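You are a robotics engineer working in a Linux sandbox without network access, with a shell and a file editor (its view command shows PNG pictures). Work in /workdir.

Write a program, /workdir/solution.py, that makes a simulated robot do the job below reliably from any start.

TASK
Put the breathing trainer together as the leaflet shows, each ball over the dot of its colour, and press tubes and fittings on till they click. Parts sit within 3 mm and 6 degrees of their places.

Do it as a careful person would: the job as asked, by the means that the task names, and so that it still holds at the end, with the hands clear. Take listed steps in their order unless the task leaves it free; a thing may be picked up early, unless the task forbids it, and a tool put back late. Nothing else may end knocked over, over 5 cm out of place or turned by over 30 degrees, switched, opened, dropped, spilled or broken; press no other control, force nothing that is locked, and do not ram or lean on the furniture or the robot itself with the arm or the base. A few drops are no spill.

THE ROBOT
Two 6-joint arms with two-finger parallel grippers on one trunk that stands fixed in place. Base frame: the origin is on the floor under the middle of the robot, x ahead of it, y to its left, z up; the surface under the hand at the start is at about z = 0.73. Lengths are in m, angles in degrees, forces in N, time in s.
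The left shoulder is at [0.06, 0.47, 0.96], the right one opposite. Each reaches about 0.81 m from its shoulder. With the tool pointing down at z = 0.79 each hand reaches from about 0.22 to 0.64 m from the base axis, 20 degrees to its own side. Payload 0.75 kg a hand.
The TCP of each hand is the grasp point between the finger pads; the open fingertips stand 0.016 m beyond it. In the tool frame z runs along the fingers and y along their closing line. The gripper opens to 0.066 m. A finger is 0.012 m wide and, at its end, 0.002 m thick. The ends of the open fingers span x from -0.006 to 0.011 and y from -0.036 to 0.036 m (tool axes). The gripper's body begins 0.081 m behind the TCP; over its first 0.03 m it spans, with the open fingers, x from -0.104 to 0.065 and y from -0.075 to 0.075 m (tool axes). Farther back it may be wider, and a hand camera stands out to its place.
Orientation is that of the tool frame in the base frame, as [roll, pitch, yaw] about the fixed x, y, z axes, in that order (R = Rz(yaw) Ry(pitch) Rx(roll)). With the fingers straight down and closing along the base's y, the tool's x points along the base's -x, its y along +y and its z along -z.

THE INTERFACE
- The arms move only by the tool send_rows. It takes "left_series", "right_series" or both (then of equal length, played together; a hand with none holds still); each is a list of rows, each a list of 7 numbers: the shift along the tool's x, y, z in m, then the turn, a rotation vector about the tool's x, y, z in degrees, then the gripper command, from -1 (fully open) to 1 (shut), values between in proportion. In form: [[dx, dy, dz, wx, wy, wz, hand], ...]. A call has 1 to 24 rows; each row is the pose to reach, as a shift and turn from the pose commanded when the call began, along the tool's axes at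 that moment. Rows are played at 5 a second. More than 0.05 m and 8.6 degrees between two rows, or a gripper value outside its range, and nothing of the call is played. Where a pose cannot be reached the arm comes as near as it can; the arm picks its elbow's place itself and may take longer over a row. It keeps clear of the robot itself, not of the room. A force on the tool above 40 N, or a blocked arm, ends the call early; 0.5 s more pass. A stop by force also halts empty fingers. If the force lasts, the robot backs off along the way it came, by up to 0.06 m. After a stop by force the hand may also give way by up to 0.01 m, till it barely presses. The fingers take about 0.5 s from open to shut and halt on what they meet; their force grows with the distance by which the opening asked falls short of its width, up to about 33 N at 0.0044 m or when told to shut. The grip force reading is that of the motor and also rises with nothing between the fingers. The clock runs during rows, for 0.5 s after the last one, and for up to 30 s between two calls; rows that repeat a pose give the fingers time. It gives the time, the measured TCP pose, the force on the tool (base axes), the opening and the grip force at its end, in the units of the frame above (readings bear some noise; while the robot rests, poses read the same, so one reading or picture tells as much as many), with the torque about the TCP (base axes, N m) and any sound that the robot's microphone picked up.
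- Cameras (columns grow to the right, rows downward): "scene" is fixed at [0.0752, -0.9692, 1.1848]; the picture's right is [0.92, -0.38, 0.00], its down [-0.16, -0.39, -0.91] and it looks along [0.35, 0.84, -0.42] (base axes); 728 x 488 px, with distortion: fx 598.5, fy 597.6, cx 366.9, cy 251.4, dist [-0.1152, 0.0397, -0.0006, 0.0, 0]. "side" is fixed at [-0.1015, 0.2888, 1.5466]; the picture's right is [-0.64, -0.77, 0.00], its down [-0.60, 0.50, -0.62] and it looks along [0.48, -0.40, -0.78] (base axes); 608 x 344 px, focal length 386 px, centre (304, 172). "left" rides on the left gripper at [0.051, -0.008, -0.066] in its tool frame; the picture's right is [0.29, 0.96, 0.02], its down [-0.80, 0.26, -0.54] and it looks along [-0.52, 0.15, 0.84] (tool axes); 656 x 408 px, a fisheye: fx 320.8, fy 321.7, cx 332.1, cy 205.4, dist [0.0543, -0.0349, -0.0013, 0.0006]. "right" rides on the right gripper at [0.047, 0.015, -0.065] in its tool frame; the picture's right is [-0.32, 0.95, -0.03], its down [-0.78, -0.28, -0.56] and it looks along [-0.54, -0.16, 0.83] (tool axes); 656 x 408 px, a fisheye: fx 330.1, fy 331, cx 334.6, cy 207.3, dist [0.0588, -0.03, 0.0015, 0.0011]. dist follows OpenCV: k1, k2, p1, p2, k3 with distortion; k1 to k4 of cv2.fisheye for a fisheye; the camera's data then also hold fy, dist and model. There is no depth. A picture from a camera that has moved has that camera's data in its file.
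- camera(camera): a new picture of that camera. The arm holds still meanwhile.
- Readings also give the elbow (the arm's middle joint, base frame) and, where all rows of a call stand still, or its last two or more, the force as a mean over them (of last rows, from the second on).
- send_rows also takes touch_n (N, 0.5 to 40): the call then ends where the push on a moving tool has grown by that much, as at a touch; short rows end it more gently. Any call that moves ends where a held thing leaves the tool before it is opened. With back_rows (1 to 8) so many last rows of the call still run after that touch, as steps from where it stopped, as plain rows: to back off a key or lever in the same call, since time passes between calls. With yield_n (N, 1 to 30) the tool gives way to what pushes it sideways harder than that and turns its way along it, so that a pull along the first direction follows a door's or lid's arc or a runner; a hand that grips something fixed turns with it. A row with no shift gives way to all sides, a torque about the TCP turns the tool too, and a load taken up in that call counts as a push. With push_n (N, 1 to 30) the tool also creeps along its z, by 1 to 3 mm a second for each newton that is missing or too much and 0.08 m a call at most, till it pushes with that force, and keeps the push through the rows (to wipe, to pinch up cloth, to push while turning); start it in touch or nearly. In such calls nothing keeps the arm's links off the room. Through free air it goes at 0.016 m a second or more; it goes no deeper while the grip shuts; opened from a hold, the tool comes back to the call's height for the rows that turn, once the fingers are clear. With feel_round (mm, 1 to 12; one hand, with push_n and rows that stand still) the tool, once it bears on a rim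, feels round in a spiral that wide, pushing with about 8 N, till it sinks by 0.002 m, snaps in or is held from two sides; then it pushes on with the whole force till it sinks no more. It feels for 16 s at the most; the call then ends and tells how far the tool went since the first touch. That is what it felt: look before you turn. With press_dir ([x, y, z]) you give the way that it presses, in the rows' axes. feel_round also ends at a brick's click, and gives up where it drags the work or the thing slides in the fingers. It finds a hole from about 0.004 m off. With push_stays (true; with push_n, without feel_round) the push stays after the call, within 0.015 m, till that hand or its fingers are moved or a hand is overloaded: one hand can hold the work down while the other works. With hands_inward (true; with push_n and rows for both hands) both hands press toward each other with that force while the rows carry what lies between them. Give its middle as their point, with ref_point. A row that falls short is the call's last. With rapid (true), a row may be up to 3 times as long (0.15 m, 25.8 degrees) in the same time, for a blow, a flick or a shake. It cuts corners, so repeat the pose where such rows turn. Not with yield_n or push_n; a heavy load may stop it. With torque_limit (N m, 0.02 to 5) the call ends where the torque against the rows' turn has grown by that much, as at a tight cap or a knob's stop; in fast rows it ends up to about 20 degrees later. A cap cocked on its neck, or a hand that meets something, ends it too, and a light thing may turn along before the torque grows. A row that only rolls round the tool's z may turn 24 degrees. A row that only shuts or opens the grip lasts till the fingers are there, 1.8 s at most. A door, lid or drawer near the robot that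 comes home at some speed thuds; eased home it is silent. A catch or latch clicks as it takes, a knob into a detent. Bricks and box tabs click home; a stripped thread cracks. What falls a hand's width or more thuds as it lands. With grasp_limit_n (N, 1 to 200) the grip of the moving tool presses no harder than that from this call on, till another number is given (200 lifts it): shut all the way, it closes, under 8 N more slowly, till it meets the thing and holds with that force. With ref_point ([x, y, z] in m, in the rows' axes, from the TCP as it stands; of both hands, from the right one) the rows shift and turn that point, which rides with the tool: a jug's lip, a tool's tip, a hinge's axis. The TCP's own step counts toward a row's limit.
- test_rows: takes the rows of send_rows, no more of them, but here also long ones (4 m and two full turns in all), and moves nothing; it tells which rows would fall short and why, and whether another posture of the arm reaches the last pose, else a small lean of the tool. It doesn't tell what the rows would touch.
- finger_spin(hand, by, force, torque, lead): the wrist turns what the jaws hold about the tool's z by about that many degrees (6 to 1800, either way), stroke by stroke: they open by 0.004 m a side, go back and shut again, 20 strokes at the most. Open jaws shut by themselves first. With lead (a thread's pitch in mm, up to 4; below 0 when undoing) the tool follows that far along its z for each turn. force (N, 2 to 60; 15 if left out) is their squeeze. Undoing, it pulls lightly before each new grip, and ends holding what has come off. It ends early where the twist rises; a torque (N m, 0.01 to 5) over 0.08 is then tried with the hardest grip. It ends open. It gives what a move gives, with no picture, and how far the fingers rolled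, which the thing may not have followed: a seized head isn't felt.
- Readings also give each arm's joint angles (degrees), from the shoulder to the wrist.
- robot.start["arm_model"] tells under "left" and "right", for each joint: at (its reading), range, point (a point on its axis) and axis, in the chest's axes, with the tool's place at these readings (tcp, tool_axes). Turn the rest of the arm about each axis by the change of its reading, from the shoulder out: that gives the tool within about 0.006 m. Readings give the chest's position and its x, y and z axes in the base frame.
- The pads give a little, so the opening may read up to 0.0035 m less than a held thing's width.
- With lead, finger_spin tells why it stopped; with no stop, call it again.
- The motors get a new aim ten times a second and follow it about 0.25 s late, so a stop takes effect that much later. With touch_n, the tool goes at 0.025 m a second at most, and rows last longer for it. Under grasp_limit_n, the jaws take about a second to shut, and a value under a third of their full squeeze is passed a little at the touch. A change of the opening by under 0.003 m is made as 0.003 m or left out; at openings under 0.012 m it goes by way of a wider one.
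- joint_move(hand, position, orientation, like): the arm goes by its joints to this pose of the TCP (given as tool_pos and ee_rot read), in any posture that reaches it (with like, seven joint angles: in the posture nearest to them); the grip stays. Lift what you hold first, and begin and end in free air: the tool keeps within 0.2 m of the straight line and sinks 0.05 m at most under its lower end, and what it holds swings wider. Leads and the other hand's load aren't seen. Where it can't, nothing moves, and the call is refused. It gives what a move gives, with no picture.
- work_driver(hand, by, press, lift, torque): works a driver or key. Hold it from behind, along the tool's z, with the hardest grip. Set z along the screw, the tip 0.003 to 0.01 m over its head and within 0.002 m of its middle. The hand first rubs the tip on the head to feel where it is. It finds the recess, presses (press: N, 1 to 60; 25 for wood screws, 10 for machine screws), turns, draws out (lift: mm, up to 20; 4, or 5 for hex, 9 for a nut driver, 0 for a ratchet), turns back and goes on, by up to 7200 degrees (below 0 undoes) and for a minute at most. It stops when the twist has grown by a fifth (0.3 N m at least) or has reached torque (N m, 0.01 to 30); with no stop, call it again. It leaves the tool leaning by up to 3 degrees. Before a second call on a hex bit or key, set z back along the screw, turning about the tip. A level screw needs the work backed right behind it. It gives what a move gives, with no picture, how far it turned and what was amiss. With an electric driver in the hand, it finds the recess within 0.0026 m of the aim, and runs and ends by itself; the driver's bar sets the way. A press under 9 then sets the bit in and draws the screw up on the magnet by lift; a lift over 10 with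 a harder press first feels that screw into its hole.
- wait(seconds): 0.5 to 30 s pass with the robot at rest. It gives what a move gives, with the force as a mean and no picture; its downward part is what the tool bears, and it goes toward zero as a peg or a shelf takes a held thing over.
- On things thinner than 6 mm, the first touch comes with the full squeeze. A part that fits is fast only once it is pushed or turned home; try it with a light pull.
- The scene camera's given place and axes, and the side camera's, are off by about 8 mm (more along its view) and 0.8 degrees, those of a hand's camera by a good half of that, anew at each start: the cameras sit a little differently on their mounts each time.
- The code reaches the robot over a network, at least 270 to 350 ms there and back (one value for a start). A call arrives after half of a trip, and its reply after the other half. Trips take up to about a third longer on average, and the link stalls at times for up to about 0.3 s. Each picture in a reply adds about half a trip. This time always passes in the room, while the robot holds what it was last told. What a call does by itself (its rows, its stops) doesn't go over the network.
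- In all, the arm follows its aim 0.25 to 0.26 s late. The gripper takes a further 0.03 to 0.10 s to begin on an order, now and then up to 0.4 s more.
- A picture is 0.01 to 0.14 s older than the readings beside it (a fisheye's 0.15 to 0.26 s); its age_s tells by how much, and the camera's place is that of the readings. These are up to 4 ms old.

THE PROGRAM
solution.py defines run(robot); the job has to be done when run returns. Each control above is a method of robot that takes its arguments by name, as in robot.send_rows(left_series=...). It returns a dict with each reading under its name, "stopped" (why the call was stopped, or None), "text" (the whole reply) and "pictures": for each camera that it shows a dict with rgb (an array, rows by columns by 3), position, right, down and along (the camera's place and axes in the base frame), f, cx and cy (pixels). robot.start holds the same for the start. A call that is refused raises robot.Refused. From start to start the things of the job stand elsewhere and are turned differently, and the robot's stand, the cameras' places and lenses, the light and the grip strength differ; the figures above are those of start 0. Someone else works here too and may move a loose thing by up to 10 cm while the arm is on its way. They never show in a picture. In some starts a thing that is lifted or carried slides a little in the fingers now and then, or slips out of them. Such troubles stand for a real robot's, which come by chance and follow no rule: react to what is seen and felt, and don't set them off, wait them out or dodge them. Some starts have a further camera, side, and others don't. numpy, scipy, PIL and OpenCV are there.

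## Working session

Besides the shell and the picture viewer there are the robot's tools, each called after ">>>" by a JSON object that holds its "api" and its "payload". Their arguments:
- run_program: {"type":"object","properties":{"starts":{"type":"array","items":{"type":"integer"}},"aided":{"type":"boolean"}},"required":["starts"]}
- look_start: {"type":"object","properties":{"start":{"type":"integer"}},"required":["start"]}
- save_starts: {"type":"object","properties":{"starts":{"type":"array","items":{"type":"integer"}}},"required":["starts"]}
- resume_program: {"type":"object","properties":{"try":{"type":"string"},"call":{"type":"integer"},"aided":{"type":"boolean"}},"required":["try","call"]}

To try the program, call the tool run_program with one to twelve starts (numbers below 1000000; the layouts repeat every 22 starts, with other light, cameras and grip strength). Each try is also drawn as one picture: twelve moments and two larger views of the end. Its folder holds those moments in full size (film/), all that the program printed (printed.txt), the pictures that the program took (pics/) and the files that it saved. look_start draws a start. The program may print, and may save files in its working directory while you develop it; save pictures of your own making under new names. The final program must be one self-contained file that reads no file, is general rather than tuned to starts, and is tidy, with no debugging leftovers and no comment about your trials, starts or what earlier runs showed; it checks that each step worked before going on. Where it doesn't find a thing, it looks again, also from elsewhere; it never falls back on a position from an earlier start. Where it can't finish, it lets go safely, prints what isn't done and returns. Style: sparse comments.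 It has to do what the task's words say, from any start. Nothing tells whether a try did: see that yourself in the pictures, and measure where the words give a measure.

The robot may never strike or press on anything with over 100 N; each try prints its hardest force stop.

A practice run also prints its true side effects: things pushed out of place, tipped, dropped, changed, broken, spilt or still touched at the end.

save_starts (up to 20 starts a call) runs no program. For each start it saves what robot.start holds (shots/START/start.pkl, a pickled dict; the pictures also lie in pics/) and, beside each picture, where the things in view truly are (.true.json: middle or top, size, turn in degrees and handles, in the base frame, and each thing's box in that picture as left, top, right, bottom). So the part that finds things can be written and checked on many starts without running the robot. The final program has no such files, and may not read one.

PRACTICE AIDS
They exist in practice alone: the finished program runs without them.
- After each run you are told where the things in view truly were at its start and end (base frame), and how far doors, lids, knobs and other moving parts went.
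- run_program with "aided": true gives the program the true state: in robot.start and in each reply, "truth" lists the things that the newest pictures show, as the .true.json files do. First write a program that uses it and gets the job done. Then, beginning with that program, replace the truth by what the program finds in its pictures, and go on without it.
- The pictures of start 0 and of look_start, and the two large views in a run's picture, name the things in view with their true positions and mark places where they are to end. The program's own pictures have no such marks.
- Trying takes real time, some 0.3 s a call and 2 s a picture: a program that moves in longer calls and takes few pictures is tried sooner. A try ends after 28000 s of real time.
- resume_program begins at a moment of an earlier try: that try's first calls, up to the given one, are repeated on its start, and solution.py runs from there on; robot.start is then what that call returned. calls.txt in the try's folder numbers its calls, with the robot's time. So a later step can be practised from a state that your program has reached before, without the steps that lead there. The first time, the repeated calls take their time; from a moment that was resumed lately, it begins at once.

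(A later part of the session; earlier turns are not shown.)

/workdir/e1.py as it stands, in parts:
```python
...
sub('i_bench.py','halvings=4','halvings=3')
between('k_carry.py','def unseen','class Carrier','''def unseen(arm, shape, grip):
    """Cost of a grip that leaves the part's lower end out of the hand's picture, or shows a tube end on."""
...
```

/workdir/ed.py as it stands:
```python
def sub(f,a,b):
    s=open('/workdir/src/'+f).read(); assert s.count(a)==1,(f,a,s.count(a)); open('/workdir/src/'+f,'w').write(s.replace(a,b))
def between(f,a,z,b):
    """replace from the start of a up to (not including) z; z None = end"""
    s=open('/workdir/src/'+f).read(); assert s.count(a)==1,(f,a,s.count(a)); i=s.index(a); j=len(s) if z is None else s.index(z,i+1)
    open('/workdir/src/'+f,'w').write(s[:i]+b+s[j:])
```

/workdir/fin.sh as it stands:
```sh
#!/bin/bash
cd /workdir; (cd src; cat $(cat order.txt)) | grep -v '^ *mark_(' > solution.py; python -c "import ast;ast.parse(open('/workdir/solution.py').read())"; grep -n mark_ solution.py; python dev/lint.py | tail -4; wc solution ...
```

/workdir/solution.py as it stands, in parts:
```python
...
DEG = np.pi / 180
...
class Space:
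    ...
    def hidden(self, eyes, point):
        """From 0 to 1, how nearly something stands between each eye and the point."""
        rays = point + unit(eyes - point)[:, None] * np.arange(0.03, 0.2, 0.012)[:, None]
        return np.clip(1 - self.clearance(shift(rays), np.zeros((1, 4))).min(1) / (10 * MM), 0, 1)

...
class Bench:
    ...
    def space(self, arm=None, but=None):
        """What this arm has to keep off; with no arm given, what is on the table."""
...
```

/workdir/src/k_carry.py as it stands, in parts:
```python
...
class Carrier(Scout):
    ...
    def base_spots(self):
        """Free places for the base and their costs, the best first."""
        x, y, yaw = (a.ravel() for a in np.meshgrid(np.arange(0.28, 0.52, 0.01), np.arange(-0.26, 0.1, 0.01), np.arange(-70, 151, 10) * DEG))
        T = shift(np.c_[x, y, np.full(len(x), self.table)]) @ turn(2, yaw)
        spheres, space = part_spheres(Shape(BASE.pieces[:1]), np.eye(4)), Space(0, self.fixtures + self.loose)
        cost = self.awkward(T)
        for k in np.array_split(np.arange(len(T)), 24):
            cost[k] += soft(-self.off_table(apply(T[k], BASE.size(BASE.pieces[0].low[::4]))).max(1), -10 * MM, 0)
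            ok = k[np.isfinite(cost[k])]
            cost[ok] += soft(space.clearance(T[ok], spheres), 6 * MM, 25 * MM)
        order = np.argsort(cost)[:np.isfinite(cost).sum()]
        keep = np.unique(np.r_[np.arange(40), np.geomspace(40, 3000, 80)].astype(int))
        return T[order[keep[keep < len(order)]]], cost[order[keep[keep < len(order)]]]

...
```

```bash
cd /workdir && sed -n 180,275p src/j_scout.py
```

```text
            stale = sum(angle_between(eyes - slot, eye - slot) < 25 * DEG for eye in tried)
            return angle_between(eyes - slot, EZ) + 3 * hidden + stale + 8 * norm(eyes - slot, axis=1)

        while len(tried) < 4 and best[0] < 0.62:
            q = space.viewpoint(arm, slot, (0.12, 0.15, 0.18, 0.21), dislike)
            if q is None:
                break
            self.travel(arm, q)
            arm.open(WIDEST)
            view = self.picture(arm)
            tried.append(view.T[:3, 3])
            view.T, view.gap, view.fingers_hide = to_holder @ view.T, holder.gap, True
            for T in pose @ turn(2, np.arange(-80, 91, 10) * DEG):
                fit = Fit([view], shape, moves[rate([view], shape, T, moves).argmax()] @ T, [3 * MM] * 3 + [4 * DEG] * 3)
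                best = max(best, (fit.score, yaw_of(inv(pose) @ fit.T)))
            mark_('slot', shape=shape, T0=inv(to_holder) @ pose, T=inv(to_holder) @ pose @ turn(2, best[1]), score=best[0], seen=len(tried), arm=arm)
        return best[1]

    def post_observer(self, arm, joint, views):
        """Brings the free hand's camera to where it adds most to these views of a joint."""
        other, aim = self.other(arm), 0.6 * joint + 0.4 * raised(self.base, 20 * MM)[:3, 3]
        space = self.space(other)
        space.things.append((OTHER_HAND, shift(joint - (arm.pose() @ arm.held[1])[:3, 3] - 15 * MM * EZ) @ arm.pose()))

        def across(eyes):
            rays = unit(eyes - joint)
            return np.eye(3) - rays[..., None] * rays[..., None, :]

        def dislike(eyes):
            spread = inv(sum(across(v.T[:3, 3]) for v in views) + across(eyes) + 0.15 * np.eye(3))
            labels = np.mean([space.hidden(eyes, p) for p in apply(self.base, BASE.size(np.c_[DOTS, [PLATE] * 3]))], 0)
            stale = sum(angle_between(eyes - joint, v.T[:3, 3] - joint) < 30 * DEG for v in views)
            return spread[:, 0, 0] + spread[:, 1, 1] + 2.5 * space.hidden(eyes, joint) + labels + stale + 15 * norm(eyes - aim, axis=1)

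        q = space.viewpoint(other, aim, (0.21, 0.25, 0.3), dislike)
        if q is not None:
            self.travel(other, q)
            other.open(WIDEST)

    def observe(self, arm, joint, thing, views, count):
        """Views from the free hand, each placed by the base, until there are so many in all."""
        other, tried, good = self.other(arm), list(views), []
        hand = [apply(arm.pose(), P) for P in (*finger_hulls(arm.gap), PALM[:10, :3] * [1.8, 1.3, 0.9])]
        while len(views + good) < count and len(tried) < count + 1:
            if len(tried) > len(views) or self.parked(other):
                self.post_observer(arm, joint, tried)
            view = self.picture(other).cover(*hand)
            fit = self.sight_trainer(view.without(solid([thing])), self.base)
            tried.append(view)
            if fit:
                view.T = self.base @ inv(fit.T) @ view.T
                good.append(view)
        return good

    def align(self, arm, joint, count):
        """Measures the held part against the trainer, from so many directions; the joint is given on the base."""
        own = self.picture(arm)
        self.sight_held(arm, own)
        shape, pose = thing = arm.held[0], arm.pose() @ arm.held[1]
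        fit = self.sight_trainer(own.without(solid([thing])), self.base)
        self.base = fit.T if fit else self.base
        useful = fit and own.shows(apply(pose, shape.size(shape.pieces[0].low))).mean() > 0.15
        others = self.observe(arm, apply(self.base, joint), thing, [own] if useful else [], count)
        if not fit and not others:
            raise Trouble("the base is no longer there")
        pivot, terms = pose[:3, 3], []
        grip, hand, *cameras = np.eye(2 + len(others))
        for view, camera in zip([own, *others], [-hand, *cameras]):
            terms.append((facing(view, thing, self.trainer()), *thing, camera + grip + hand))
            if fit or view is not own:
                terms.append((view.without(solid([thing])), self.assembly(), self.base, camera))
        start = np.zeros(6 * len(grip))
        if not fit:
            moves = nudges(pivot, (10 * MM, MM), (10 * MM, MM), (2 * MM, 2 * MM), None, None, None)
            start[6:9] = moves[rate([facing(v, thing, self.trainer()) for v in others], shape, pose, moves, 2.5).argmax(), :3, 3]
        doubts = [grip_doubt(shift(-pivot) @ arm.pose(), *arm.held), *[doubt(np.eye(4), STANDING)] * (len(grip) - 1)]
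        bundle = Bundle(terms, pivot, doubts, (6, 4, 3, 2, 2), start)
        mark_('joint', shape=shape, T0=pose, T=bundle.move(grip + hand) @ pose, arm=arm, base=self.base, fitted=self.fitted, x=bundle.x, after=bundle.move(-hand) @ self.base, tally=[t for t, term in zip(bundle.tally, terms) if term[2] is pose], cams=[(v.arm.side, v.index, inv(bundle.move(c)) @ v.T) for v, c in zip([own, *others], [-hand, *cameras])])
        arm.held = shape, inv(arm.pose()) @ bundle.move(grip) @ pose
        self.base = bundle.move(-hand) @ self.base

    def shows_home(self, view, shape, home):
        """Whether a view shows the part in its place."""
        base = self.sight_trainer(view.without(solid([(shape, self.base @ home)])), self.base)
        if not base:
            return False
        T = base.T @ home
        view = facing(view, (shape, T), self.trainer(base.T))
        if isinstance(shape, Ball):
            mark_('home', shape=shape, T0=T, T=T, score=0, seen=colour_at([view], inside(shape, T)), arm=view.arm)
            return BALLS.get(colour_name(colour_at([view], inside(shape, T)), 0.55)) is shape
        fit = Fit([view], shape, raised(T, 2 * MM), [MM, MM, 2 * MM, DEG, DEG, DEG], (5, 3, 2, 2))
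        score = tube_score([view], fit.T) if shape is TUBE else fit.score
        mark_('home', shape=shape, T0=T, T=fit.T, score=score, seen=fit.seen, arm=view.arm)
        return score > 0.3 and norm((fit.T - T)[:3, 3] * [1, 1, 0.5]) < 3.5 * MM
```

```bash
cd /workdir && cat > e_.py <<'EOF'
from ed import *
sub('j_scout.py','''            return spread[:, 0, 0] + spread[:, 1, 1] + 2.5 * space.hidden(eyes, joint) + labels + stale + 15 * norm(eyes - aim, axis=1)
''','''            hidden = 2.5 * space.hidden(eyes, joint) + labels
            return spread[:, 0, 0] + spread[:, 1, 1] + hidden + stale + 15 * norm(eyes - aim, axis=1)
''')
sub('k_carry.py','''        x, y, yaw = (a.ravel() for a in np.meshgrid(np.arange(0.28, 0.52, 0.01), np.arange(-0.26, 0.1, 0.01), np.arange(-70, 151, 10) * DEG))
''','''        grid = np.meshgrid(np.arange(0.28, 0.52, 0.01), np.arange(-0.26, 0.1, 0.01), np.arange(-70, 151, 10) * DEG)
        x, y, yaw = (a.ravel() for a in grid)
''')
EOF
python e_.py && ./fin.sh && awk 'length>132{print FNR": "length}' solution.py; grep -n "BOARD" solution.py | head; grep -n "print(" solution.py; cp solution.py tmp/final_035.py; cp -r src src_old13
```

```text
unused local fetch shape
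unused globals {'run', '_', 'LABEL', 'DOT'}
unused attrs set()
unknown attrs {'CORNERS', 'entry', 'name', '_replace', 'shape', 'thing', 'cost', 'snug', 'grip', 'home', 'STEPS'}
  2133  14043 107735 solution.py
12
586:BOARDS = [Shape([SHEET, *[Piece(6, z, r, at=(x, y)) for x, r, z in ((91, 14, 14), (-91, 9, 10)) for y in (-67, 0, 67)]],
959:BOARD = 5.5 * MM
1113:            poses = [(0, T) for s, T in known if s is shape] + guesses(views, shape, [table, table + BOARD], area, fallen)
1132:    for shape, area in zip(BOARDS, (((0.28, 0.58), (-0.1, 0.34)), ((0.28, 0.6), (-0.54, -0.12)))):
1137:    found += [(OTHER_KIT, shift(T[:3, 3])) for shape, T in found if shape is BOARDS[1]]
1443:            if {*BOARDS, LEAFLET} <= {shape for shape, _ in self.fixtures}:
1801:        P = np.stack(np.meshgrid(np.arange(0.27, 0.56, 0.015), np.arange(-0.46, 0.34, 0.015), [0, BOARD]), -1).reshape(-1, 3)
2126:        print("The trainer is put together.")
2129:        print(f"Not done: {', '.join(left)} ({problem}).")
```

>>> {"api": "run_program", "payload": {"starts": [340,341,342,343,344,345,346,347,348,349]}}

```text
start 340: the program ran to its end; ended at 956 s after 572 calls; force stops 0; side effects: none; picture: runs/035_start340/film.png
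truly, at the start (base frame, m): breathing trainer base middle [0.505, -0.009, 0.791], turned -176.0 degrees; ball seat middle [0.52, 0.256, 0.75], turned -94.0 degrees; red ball middle [0.4, 0.154, 0.751], turned 138.0 degrees; ball seat middle [0.343, 0.272, 0.75], turned -17.0 degrees; yellow ball middle [0.478, 0.217, 0.751], turned 108.0 degrees; ball seat middle [0.466, 0.109, 0.75], turned 119.0 degrees; green ball middle [0.426, 0.203, 0.751], turned -141.0 degrees; clear tube middle [0.566, 0.284, 0.756], turned -162.0 degrees; clear tube middle [0.411, 0.293, 0.756], turned -165.0 degrees; clear tube middle [0.575, 0.147, 0.756], turned 173.0 degrees; trainer head middle [0.472, -0.312, 0.751], turned -32.0 degrees; round filter middle [0.311, -0.3, 0.758], turned -166.0 degrees; ribbed neck middle [0.427, -0.354, 0.75], turned -126.0 degrees; flat mouthpiece middle [0.325, -0.391, 0.748], turned 29.0 degrees; white tube board middle [0.455, 0.202, 0.74], turned -89.0 degrees; grey fittings board middle [0.419, -0.3, 0.739], turned -80.0 degrees
truly, at the end (base frame, m): breathing trainer base middle [0.355, -0.029, 0.791], turned 71.0 degrees; ball seat middle [0.342, -0.004, 0.761], turned 70.0 degrees; red ball middle [0.328, -0.047, 0.782], turned -165.0 degrees; ball seat middle [0.328, -0.047, 0.761], turned 144.0 degrees; yellow ball middle [0.342, -0.004, 0.782], turned -31.0 degrees; ball seat middle [0.358, 0.039, 0.761], turned -95.0 degrees; green ball middle [0.358, 0.039, 0.782], turned 175.0 degrees; clear tube middle [0.328, -0.046, 0.8], turned 54.0 degrees; clear tube middle [0.343, -0.003, 0.8], turned 68.0 degrees; clear tube middle [0.358, 0.039, 0.8], turned 30.0 degrees; trainer head middle [0.336, -0.022, 0.853], turned 70.0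 degrees; round filter middle [0.361, -0.093, 0.777], turned -170.0 degrees; ribbed neck middle [0.361, -0.093, 0.819], turned -4.0 degrees; flat mouthpiece middle [0.361, -0.093, 0.865], turned 71.0 degrees; filter cap middle [0.583, -0.509, 0.752], turned -96.0 degrees; knurled air nozzle middle [0.576, -0.574, 0.753], turned -96.0 degrees
The trainer is put together.

start 341: the program ran to its end; ended at 1195 s after 711 calls; force stops 0; side effects: none; picture: runs/035_start341/film.png
truly, at the start (base frame, m): breathing trainer base middle [0.503, -0.129, 0.791], turned 104.0 degrees; ball seat middle [0.428, 0.201, 0.745], turned 16.0 degrees; red ball middle [0.507, 0.137, 0.751], turned -12.0 degrees; ball seat middle [0.412, 0.065, 0.75], turned 146.0 degrees; yellow ball middle [0.35, -0.01, 0.751], turned -131.0 degrees; ball seat middle [0.442, 0.005, 0.75], turned -34.0 degrees; green ball middle [0.303, 0.14, 0.746], turned -156.0 degrees; clear tube middle [0.632, 0.096, 0.75], turned 133.0 degrees; clear tube middle [0.474, 0.082, 0.756], turned 129.0 degrees; clear tube middle [0.645, 0.036, 0.75], turned 162.0 degrees; trainer head middle [0.531, -0.418, 0.751], turned -79.0 degrees; round filter middle [0.435, -0.281, 0.752], turned 88.0 degrees; ribbed neck middle [0.431, -0.426, 0.751], turned 89.0 degrees; flat mouthpiece middle [0.524, -0.281, 0.749], turned 70.0 degrees; white tube board middle [0.452, 0.083, 0.741], turned -86.0 degrees; muslin cloth middle [0.567, 0.325, 0.756], its own corners [[0.587, 0.334, 0.735], [0.559, 0.213, 0.735], [0.64, 0.279, 0.735], [0.56, 0.45, 0.735]], 25% lying open
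truly, at the end (base frame, m): breathing trainer base middle [0.413, -0.115, 0.791], turned 31.0 degrees; ball seat middle [0.42, -0.089, 0.762], turned -104.0 degrees; red ball middle [0.382, -0.112, 0.782], turned -51.0 degrees; ball seat middle [0.457, -0.066, 0.762], turned -166.0 degrees; yellow ball middle [0.42, -0.089, 0.782], turned 151.0 degrees; ball seat middle [0.382, -0.112, 0.762], turned 148.0 degrees; green ball middle [0.457, -0.066, 0.782], turned 125.0 degrees; clear tube middle [0.42, -0.088, 0.799], turned 171.0 degrees; clear tube middle [0.382, -0.111, 0.799], turned 152.0 degrees; clear tube middle [0.458, -0.066, 0.799], turned 78.0 degrees; trainer head middle [0.403, -0.098, 0.851], turned 31.0 degrees; round filter middle [0.377, -0.167, 0.777], turned 60.0 degrees; ribbed neck middle [0.377, -0.167, 0.818], turned -144.0 degrees; flat mouthpiece middle [0.378, -0.167, 0.863], turned -147.0 degrees; grey fittings board middle [0.498, -0.386, 0.74], turned -69.0 degrees; knurled air nozzle middle [0.591, -0.619, 0.755], turned -121.0 degrees
The trainer is put together.

start 342: the program ran to its end; ended at 1012 s after 609 calls; force stops 0; side effects: none; picture: runs/035_start342/film.png
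truly, at the start (base frame, m): breathing trainer base middle [0.36, -0.169, 0.781], turned -102.0 degrees; ball seat middle [0.315, 0.183, 0.734], turned 63.0 degrees; red ball middle [0.241, -0.055, 0.741], turned -60.0 degrees; ball seat middle [0.384, 0.064, 0.74], turned -51.0 degrees; yellow ball middle [0.468, 0.112, 0.741], turned 170.0 degrees; ball seat middle [0.364, -0.018, 0.74], turned 38.0 degrees; green ball middle [0.371, 0.163, 0.735], turned -124.0 degrees; clear tube middle [0.328, 0.079, 0.746], turned -16.0 degrees; clear tube middle [0.441, 0.032, 0.778], turned 148.0 degrees; clear tube middle [0.552, 0.098, 0.74], turned -96.0 degrees; trainer head middle [0.413, -0.436, 0.741], turned 108.0 degrees; round filter middle [0.279, -0.426, 0.748], turned 37.0 degrees; ribbed neck middle [0.337, -0.449, 0.741], turned 163.0 degrees; flat mouthpiece middle [0.217, -0.411, 0.736], turned -62.0 degrees; white tube board middle [0.354, 0.036, 0.731], turned -92.0 degrees; breathing trainer leaflet middle [0.654, -0.192, 0.856], turned -95.0 degrees
truly, at the end (base frame, m): breathing trainer base middle [0.318, -0.154, 0.781], turned 20.0 degrees; ball seat middle [0.371, -0.113, 0.752], turned 142.0 degrees; red ball middle [0.287, -0.144, 0.772], turned 112.0 degrees; ball seat middle [0.329, -0.129, 0.752], turned 150.0 degrees; yellow ball middle [0.329, -0.129, 0.772], turned 89.0 degrees; ball seat middle [0.287, -0.144, 0.752], turned 102.0 degrees; green ball middle [0.371, -0.113, 0.772], turned 100.0 degrees; clear tube middle [0.329, -0.129, 0.79], turned -29.0 degrees; clear tube middle [0.287, -0.144, 0.79], turned 108.0 degrees; clear tube middle [0.371, -0.114, 0.79], turned 80.0 degrees; trainer head middle [0.311, -0.135, 0.842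], turned 21.0 degrees; round filter middle [0.272, -0.199, 0.768], turned -4.0 degrees; ribbed neck middle [0.272, -0.199, 0.809], turned -11.0 degrees; flat mouthpiece middle [0.272, -0.199, 0.854], turned -160.0 degrees; filter cap middle [0.484, -0.637, 0.742], turned -129.0 degrees; grey fittings board middle [0.358, -0.418, 0.73], turned -99.0 degrees
The trainer is put together.

start 343: the program ran to its end; ended at 1080 s after 646 calls; force stops 0; side effects: none; picture: runs/035_start343/film.png
truly, at the start (base frame, m): breathing trainer base middle [0.439, -0.139, 0.783], turned 179.0 degrees; ball seat middle [0.553, 0.115, 0.744], turned 67.0 degrees; red ball middle [0.391, 0.118, 0.745], turned -146.0 degrees; ball seat middle [0.32, 0.19, 0.744], turned 96.0 degrees; yellow ball middle [0.545, 0.172, 0.745], turned -171.0 degrees; ball seat middle [0.385, 0.036, 0.744], turned -150.0 degrees; green ball middle [0.333, 0.077, 0.745], turned 46.0 degrees; clear tube middle [0.406, 0.204, 0.749], turned -65.0 degrees; clear tube middle [0.445, 0.119, 0.749], turned 25.0 degrees; clear tube middle [0.49, -0.068, 0.744], turned 68.0 degrees; trainer head middle [0.445, -0.466, 0.744], turned 51.0 degrees; round filter middle [0.237, -0.282, 0.748], turned 173.0 degrees; ribbed neck middle [0.334, -0.341, 0.744], turned -114.0 degrees; flat mouthpiece middle [0.376, -0.306, 0.742], turned 87.0 degrees; grey fittings board middle [0.374, -0.372, 0.734], turned -92.0 degrees; breathing trainer leaflet middle [0.695, -0.191, 0.861], turned -94.0 degrees
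truly, at the end (base frame, m): breathing trainer base middle [0.33, -0.093, 0.783], turned 49.0 degrees; ball seat middle [0.356, -0.034, 0.755], turned 51.0 degrees; red ball middle [0.3, -0.099, 0.775], turned 148.0 degrees; ball seat middle [0.328, -0.067, 0.755], turned -49.0 degrees; yellow ball middle [0.328, -0.067, 0.775], turned -28.0 degrees; ball seat middle [0.3, -0.099, 0.755], turned 73.0 degrees; green ball middle [0.356, -0.034, 0.775], turned 106.0 degrees; clear tube middle [0.3, -0.099, 0.792], turned 84.0 degrees; clear tube middle [0.328, -0.066, 0.792], turned 72.0 degrees; clear tube middle [0.356, -0.034, 0.792], turned 151.0 degrees; trainer head middle [0.316, -0.08, 0.843], turned 49.0 degrees; round filter middle [0.313, -0.152, 0.77], turned 117.0 degrees; ribbed neck middle [0.313, -0.152, 0.81], turned -24.0 degrees; flat mouthpiece middle [0.313, -0.152, 0.854], turned -130.0 degrees; felt filter middle [0.425, -0.64, 0.745], turned -79.0 degrees; jet cone middle [0.489, -0.628, 0.754], turned -79.0 degrees
The trainer is put together.

start 344: the program ran to its end; ended at 1062 s after 627 calls; force stops 0; side effects: none; picture: runs/035_start344/film.png
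truly, at the start (base frame, m): breathing trainer base middle [0.448, -0.027, 0.779], turned -85.0 degrees; ball seat middle [0.408, 0.247, 0.739], turned -129.0 degrees; red ball middle [0.284, 0.218, 0.734], turned 121.0 degrees; ball seat middle [0.443, 0.23, 0.739], turned -54.0 degrees; yellow ball middle [0.3, -0.001, 0.734], turned 179.0 degrees; ball seat middle [0.455, 0.092, 0.733], turned -57.0 degrees; green ball middle [0.309, 0.293, 0.74], turned -53.0 degrees; clear tube middle [0.45, 0.303, 0.744], turned -139.0 degrees; clear tube middle [0.528, 0.245, 0.745], turned 80.0 degrees; clear tube middle [0.542, 0.136, 0.745], turned 161.0 degrees; trainer head middle [0.465, -0.239, 0.74], turned -42.0 degrees; round filter middle [0.339, -0.352, 0.747], turned -94.0 degrees; ribbed neck middle [0.318, -0.214, 0.739], turned -63.0 degrees; flat mouthpiece middle [0.283, -0.144, 0.731], turned 121.0 degrees; muslin cloth middle [0.565, 0.442, 0.745], its own corners [[0.586, 0.451, 0.723], [0.549, 0.332, 0.723], [0.634, 0.391, 0.723], [0.568, 0.568, 0.723]], 25% lying open; white tube board middle [0.431, 0.211, 0.729], turned -90.0 degrees
truly, at the end (base frame, m): breathing trainer base middle [0.369, -0.041, 0.779], turned 41.0 degrees; ball seat middle [0.404, 0.014, 0.75], turned -163.0 degrees; red ball middle [0.337, -0.043, 0.771], turned 64.0 degrees; ball seat middle [0.37, -0.014, 0.75], turned 76.0 degrees; yellow ball middle [0.37, -0.014, 0.771], turned -2.0 degrees; ball seat middle [0.337, -0.043, 0.75], turned -122.0 degrees; green ball middle [0.404, 0.014, 0.771], turned 122.0 degrees; clear tube middle [0.337, -0.043, 0.788], turned 112.0 degrees; clear tube middle [0.371, -0.014, 0.788], turned 95.0 degrees; clear tube middle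 [0.404, 0.014, 0.788], turned 74.0 degrees; trainer head middle [0.356, -0.027, 0.84], turned 41.0 degrees; round filter middle [0.343, -0.099, 0.766], turned -100.0 degrees; ribbed neck middle [0.343, -0.099, 0.807], turned -24.0 degrees; flat mouthpiece middle [0.343, -0.099, 0.852], turned -139.0 degrees; filter cap middle [0.559, -0.534, 0.743], turned -97.0 degrees; knurled air nozzle middle [0.55, -0.603, 0.744], turned -97.0 degrees
The trainer is put together.

start 345: the program ran to its end; ended at 969 s after 577 calls; force stops 0; side effects: none; picture: runs/035_start345/film.png
truly, at the start (base frame, m): breathing trainer base middle [0.454, -0.053, 0.782], turned 48.0 degrees; ball seat middle [0.448, 0.288, 0.735], turned 137.0 degrees; red ball middle [0.328, 0.186, 0.742], turned 17.0 degrees; ball seat middle [0.466, 0.18, 0.741], turned 125.0 degrees; yellow ball middle [0.287, 0.06, 0.736], turned 107.0 degrees; ball seat middle [0.469, 0.104, 0.741], turned 109.0 degrees; green ball middle [0.33, 0.228, 0.742], turned 83.0 degrees; clear tube middle [0.509, 0.255, 0.746], turned -22.0 degrees; clear tube middle [0.423, 0.225, 0.747], turned -63.0 degrees; clear tube middle [0.587, 0.167, 0.745], turned -99.0 degrees; trainer head middle [0.448, -0.382, 0.742], turned 95.0 degrees; round filter middle [0.306, -0.421, 0.749], turned -127.0 degrees; ribbed neck middle [0.333, -0.212, 0.739], turned 89.0 degrees; flat mouthpiece middle [0.384, -0.355, 0.739], turned 0.0 degrees; grey fittings board middle [0.412, -0.325, 0.731], turned -87.0 degrees; breathing trainer leaflet middle [0.691, -0.122, 0.857], turned -95.0 degrees
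truly, at the end (base frame, m): breathing trainer base middle [0.375, -0.042, 0.782], turned 32.0 degrees; ball seat middle [0.344, -0.039, 0.753], turned -57.0 degrees; red ball middle [0.344, -0.039, 0.773], turned -1.0 degrees; ball seat middle [0.382, -0.015, 0.753], turned -131.0 degrees; yellow ball middle [0.382, -0.015, 0.773], turned 137.0 degrees; ball seat middle [0.42, 0.008, 0.753], turned 95.0 degrees; green ball middle [0.42, 0.008, 0.773], turned -85.0 degrees; clear tube middle [0.382, -0.015, 0.791], turned 73.0 degrees; clear tube middle [0.419, 0.008, 0.791], turned 72.0 degrees; clear tube middle [0.344, -0.039, 0.791], turned 58.0 degrees; trainer head middle [0.365, -0.026, 0.843], turned 32.0 degrees; round filter middle [0.34, -0.096, 0.768], turned -140.0 degrees; ribbed neck middle [0.34, -0.096, 0.81], turned -129.0 degrees; flat mouthpiece middle [0.34, -0.096, 0.855], turned -148.0 degrees; felt filter middle [0.535, -0.582, 0.74], turned -45.0 degrees; jet cone middle [0.578, -0.539, 0.749], turned -45.0 degrees
The trainer is put together.

start 346: the program ran to its end; ended at 1147 s after 679 calls; force stops 0; side effects: none; picture: runs/035_start346/film.png
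truly, at the start (base frame, m): breathing trainer base middle [0.406, 0.023, 0.794], turned -170.0 degrees; ball seat middle [0.39, 0.23, 0.754], turned -144.0 degrees; red ball middle [0.498, 0.34, 0.754], turned -35.0 degrees; ball seat middle [0.287, 0.317, 0.752], turned 106.0 degrees; yellow ball middle [0.295, 0.133, 0.749], turned -174.0 degrees; ball seat middle [0.481, 0.138, 0.748], turned -70.0 degrees; green ball middle [0.281, 0.235, 0.749], turned 169.0 degrees; clear tube middle [0.386, 0.302, 0.759], turned -119.0 degrees; clear tube middle [0.554, 0.264, 0.759], turned -152.0 degrees; clear tube middle [0.577, 0.157, 0.754], turned -40.0 degrees; trainer head middle [0.526, -0.201, 0.754], turned -87.0 degrees; round filter middle [0.468, -0.187, 0.761], turned 2.0 degrees; ribbed neck middle [0.453, -0.329, 0.753], turned -17.0 degrees; flat mouthpiece middle [0.457, -0.263, 0.752], turned 31.0 degrees; grey fittings board middle [0.479, -0.218, 0.743], turned -75.0 degrees; white tube board middle [0.431, 0.247, 0.744], turned -84.0 degrees
truly, at the end (base frame, m): breathing trainer base middle [0.382, 0.02, 0.794], turned 70.0 degrees; ball seat middle [0.37, 0.044, 0.765], turned 101.0 degrees; red ball middle [0.354, 0.003, 0.785], turned 25.0 degrees; ball seat middle [0.385, 0.086, 0.765], turned 119.0 degrees; yellow ball middle [0.37, 0.044, 0.785], turned -150.0 degrees; ball seat middle [0.354, 0.003, 0.765], turned -105.0 degrees; green ball middle [0.385, 0.086, 0.785], turned 117.0 degrees; clear tube middle [0.37, 0.045, 0.803], turned 28.0 degrees; clear tube middle [0.355, 0.003, 0.803], turned 89.0 degrees; clear tube middle [0.385, 0.086, 0.803], turned 56.0 degrees; trainer head middle [0.364, 0.027, 0.855], turned 69.0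 degrees; round filter middle [0.387, -0.043, 0.781], turned 28.0 degrees; ribbed neck middle [0.387, -0.043, 0.822], turned -40.0 degrees; flat mouthpiece middle [0.387, -0.043, 0.866], turned 70.0 degrees; muslin cloth middle [0.539, 0.492, 0.759], its own corners [[0.559, 0.502, 0.738], [0.534, 0.381, 0.738], [0.613, 0.448, 0.738], [0.528, 0.617, 0.738]], 25% lying open; filter cap middle [0.655, -0.514, 0.756], turned -86.0 degrees
The trainer is put together.

start 347: the program ran to its end; ended at 1059 s after 658 calls; force stops 0; side effects: none; picture: runs/035_start347/film.png
truly, at the start (base frame, m): breathing trainer base middle [0.529, -0.038, 0.795], turned -19.0 degrees; ball seat middle [0.487, 0.332, 0.748], turned 9.0 degrees; red ball middle [0.569, 0.302, 0.755], turned -60.0 degrees; ball seat middle [0.429, 0.175, 0.754], turned -20.0 degrees; yellow ball middle [0.391, 0.118, 0.755], turned -58.0 degrees; ball seat middle [0.483, 0.097, 0.748], turned 38.0 degrees; green ball middle [0.452, 0.241, 0.755], turned -116.0 degrees; clear tube middle [0.325, 0.377, 0.754], turned -91.0 degrees; clear tube middle [0.345, 0.243, 0.76], turned 85.0 degrees; clear tube middle [0.623, 0.289, 0.754], turned 2.0 degrees; trainer head middle [0.544, -0.355, 0.754], turned 62.0 degrees; round filter middle [0.502, -0.231, 0.762], turned 175.0 degrees; ribbed neck middle [0.391, -0.304, 0.754], turned 142.0 degrees; flat mouthpiece middle [0.337, -0.266, 0.747], turned 130.0 degrees; grey fittings board middle [0.497, -0.243, 0.743], turned -100.0 degrees; white tube board middle [0.452, 0.209, 0.744], turned -85.0 degrees
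truly, at the end (base frame, m): breathing trainer base middle [0.393, -0.015, 0.795], turned 49.0 degrees; ball seat middle [0.361, -0.022, 0.766], turned 160.0 degrees; red ball middle [0.361, -0.022, 0.786], turned -159.0 degrees; ball seat middle [0.391, 0.012, 0.766], turned 27.0 degrees; yellow ball middle [0.391, 0.012, 0.786], turned -52.0 degrees; ball seat middle [0.421, 0.046, 0.766], turned -21.0 degrees; green ball middle [0.421, 0.046, 0.786], turned 168.0 degrees; clear tube middle [0.361, -0.022, 0.804], turned -140.0 degrees; clear tube middle [0.391, 0.013, 0.804], turned 78.0 degrees; clear tube middle [0.422, 0.047, 0.804], turned 75.0 degrees; trainer head middle [0.378, -0.002, 0.858], turned 49.0 degrees; round filter middle [0.375, -0.078, 0.782], turned 163.0 degrees; ribbed neck middle [0.375, -0.078, 0.824], turned -26.0 degrees; flat mouthpiece middle [0.375, -0.078, 0.87], turned -131.0 degrees; muslin cloth middle [0.563, 0.452, 0.759], its own corners [[0.583, 0.462, 0.737], [0.558, 0.341, 0.737], [0.637, 0.407, 0.737], [0.554, 0.577, 0.737]], 25% lying open; knurled air nozzle middle [0.619, -0.453, 0.756], turned -134.0 degrees
The trainer is put together.

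start 348: the program ran to its end; ended at 1059 s after 621 calls; force stops 0; side effects: none; picture: runs/035_start348/film.png
truly, at the start (base frame, m): breathing trainer base middle [0.511, -0.045, 0.796], turned 159.0 degrees; ball seat middle [0.349, 0.236, 0.756], turned -78.0 degrees; red ball middle [0.254, 0.295, 0.751], turned -139.0 degrees; ball seat middle [0.287, 0.246, 0.756], turned -151.0 degrees; yellow ball middle [0.345, 0.086, 0.751], turned -31.0 degrees; ball seat middle [0.435, 0.167, 0.756], turned -93.0 degrees; green ball middle [0.38, 0.303, 0.757], turned -36.0 degrees; clear tube middle [0.534, 0.295, 0.762], turned 148.0 degrees; clear tube middle [0.399, 0.202, 0.762], turned -60.0 degrees; clear tube middle [0.573, 0.099, 0.756], turned -42.0 degrees; trainer head middle [0.535, -0.319, 0.757], turned -42.0 degrees; round filter middle [0.345, -0.163, 0.758], turned 5.0 degrees; ribbed neck middle [0.367, -0.312, 0.756], turned -98.0 degrees; flat mouthpiece middle [0.338, -0.383, 0.748], turned 111.0 degrees; white tube board middle [0.415, 0.22, 0.746], turned -86.0 degrees; grey fittings board middle [0.477, -0.257, 0.746], turned -81.0 degrees
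truly, at the end (base frame, m): breathing trainer base middle [0.393, 0.003, 0.796], turned 61.0 degrees; ball seat middle [0.385, 0.029, 0.767], turned 101.0 degrees; red ball middle [0.363, -0.009, 0.788], turned 118.0 degrees; ball seat middle [0.406, 0.068, 0.767], turned -165.0 degrees; yellow ball middle [0.385, 0.029, 0.788], turned -55.0 degrees; ball seat middle [0.363, -0.009, 0.767], turned -4.0 degrees; green ball middle [0.406, 0.068, 0.788], turned -86.0 degrees; clear tube middle [0.385, 0.029, 0.805], turned 97.0 degrees; clear tube middle [0.363, -0.01, 0.805], turned 67.0 degrees; clear tube middle [0.407, 0.068, 0.805], turned 81.0 degrees; trainer head middle [0.376, 0.012, 0.858], turned 60.0 degrees; round filter middle [0.388, -0.061, 0.783], turned -144.0 degrees; ribbed neck middle [0.388, -0.061, 0.824], turned -46.0 degrees; flat mouthpiece middle [0.388, -0.061, 0.869], turned 62.0 degrees; muslin cloth middle [0.511, 0.461, 0.761], its own corners [[0.531, 0.472, 0.74], [0.51, 0.35, 0.74], [0.587, 0.419, 0.74], [0.498, 0.586, 0.74]], 25% lying open; felt filter middle [0.539, -0.493, 0.756], turned -75.0 degrees
The trainer is put together.

start 349: the program ran to its end; ended at 949 s after 587 calls; force stops 0; side effects: none; picture: runs/035_start349/film.png
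truly, at the start (base frame, m): breathing trainer base middle [0.446, -0.083, 0.791], turned 11.0 degrees; ball seat middle [0.318, 0.256, 0.745], turned -56.0 degrees; red ball middle [0.308, 0.136, 0.746], turned 92.0 degrees; ball seat middle [0.414, 0.254, 0.745], turned 43.0 degrees; yellow ball middle [0.296, 0.029, 0.746], turned 72.0 degrees; ball seat middle [0.432, 0.05, 0.751], turned 148.0 degrees; green ball middle [0.471, 0.155, 0.752], turned -157.0 degrees; clear tube middle [0.555, 0.174, 0.788], turned 34.0 degrees; clear tube middle [0.545, 0.112, 0.788], turned -48.0 degrees; clear tube middle [0.662, 0.216, 0.751], turned -124.0 degrees; trainer head middle [0.482, -0.38, 0.752], turned 46.0 degrees; round filter middle [0.43, -0.268, 0.758], turned -30.0 degrees; ribbed neck middle [0.276, -0.217, 0.745], turned 20.0 degrees; flat mouthpiece middle [0.296, -0.441, 0.743], turned -108.0 degrees; grey fittings board middle [0.436, -0.328, 0.741], turned -92.0 degrees; white tube board middle [0.46, 0.127, 0.741], turned -100.0 degrees
truly, at the end (base frame, m): breathing trainer base middle [0.358, -0.061, 0.791], turned 31.0 degrees; ball seat middle [0.402, -0.012, 0.762], turned 35.0 degrees; red ball middle [0.327, -0.058, 0.782], turned -145.0 degrees; ball seat middle [0.365, -0.034, 0.762], turned -122.0 degrees; yellow ball middle [0.365, -0.034, 0.782], turned 150.0 degrees; ball seat middle [0.327, -0.058, 0.762], turned 60.0 degrees; green ball middle [0.402, -0.012, 0.782], turned 60.0 degrees; clear tube middle [0.327, -0.057, 0.8], turned -42.0 degrees; clear tube middle [0.365, -0.034, 0.8], turned -93.0 degrees; clear tube middle [0.402, -0.012, 0.8], turned -25.0 degrees; trainer head middle [0.348, -0.044, 0.851], turned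 31.0 degrees; round filter middle [0.322, -0.113, 0.778], turned -17.0 degrees; ribbed neck middle [0.322, -0.113, 0.818], turned -44.0 degrees; flat mouthpiece middle [0.323, -0.113, 0.863], turned -149.0 degrees; filter cap middle [0.505, -0.595, 0.753], turned -92.0 degrees; felt filter middle [0.507, -0.533, 0.751], turned -92.0 degrees
The trainer is put together.
```

View /workdir/runs/035_start341/film.png

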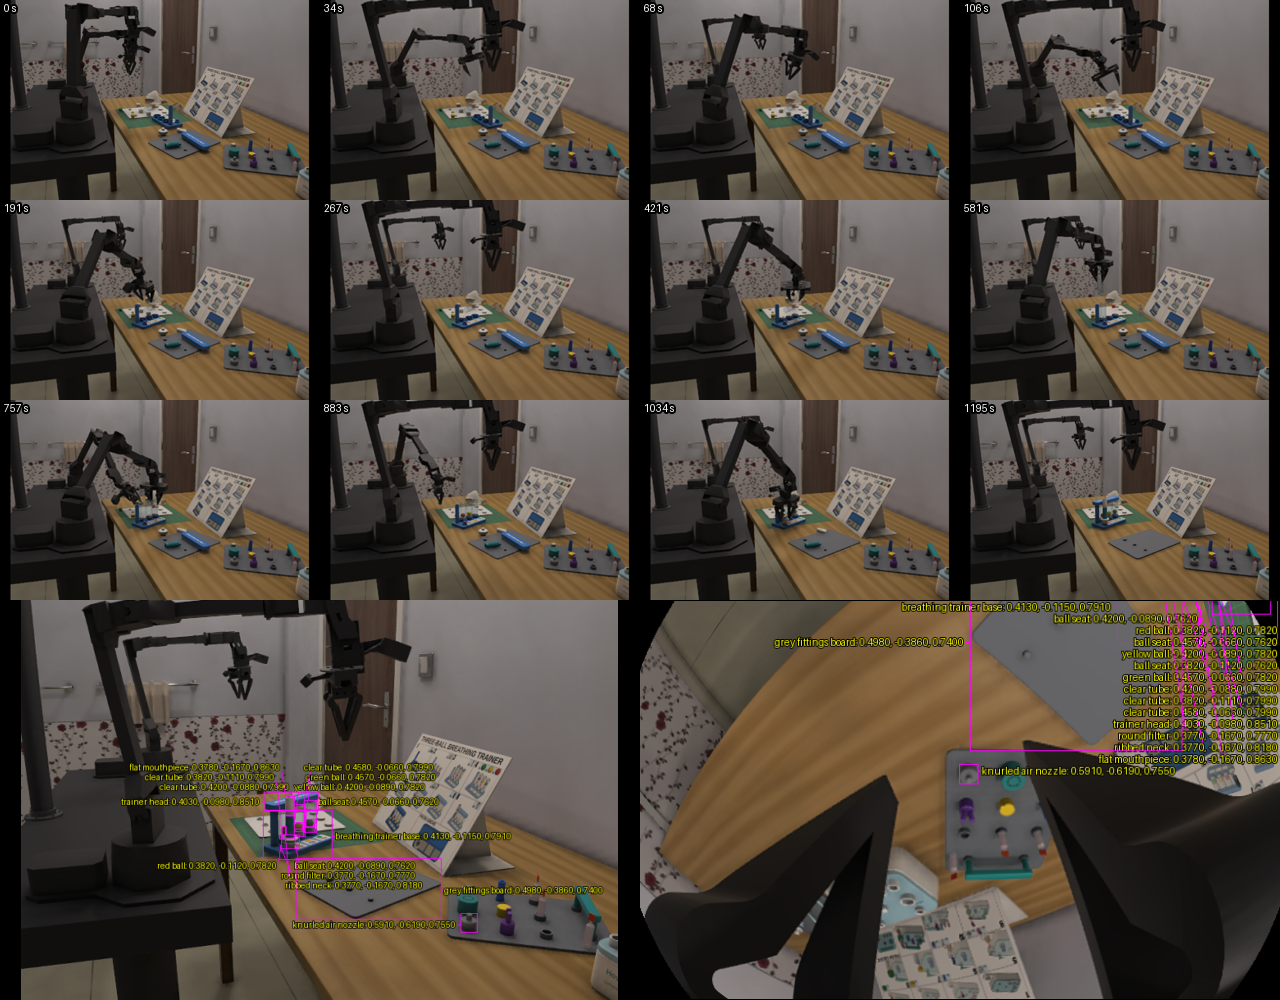

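```bash
cd /workdir; for s in 340 341 342 343 344 345 346 347 348 349; do echo $s $(grep -ci snap runs/035_start$s/calls.txt) $(grep -ci thud runs/035_start$s/calls.txt); done; head -5 runs/035_start340/calls.txt; ls runs/035_start340; df -h /workdir | tail -1
```

```text
340 0 0
341 0 0
342 0 0
343 0 0
344 0 0
345 0 0
346 0 0
347 0 0
348 0 0
349 0 0
1 1.2 s wait
2 1.6 s camera
3 4.1 s joint_move
4 5.6 s joint_move
5 6.9 s wait
calls.txt
film
film.png
pics
printed.txt
solution.py
/dev/vda        252G   14G   68G  17% /
```

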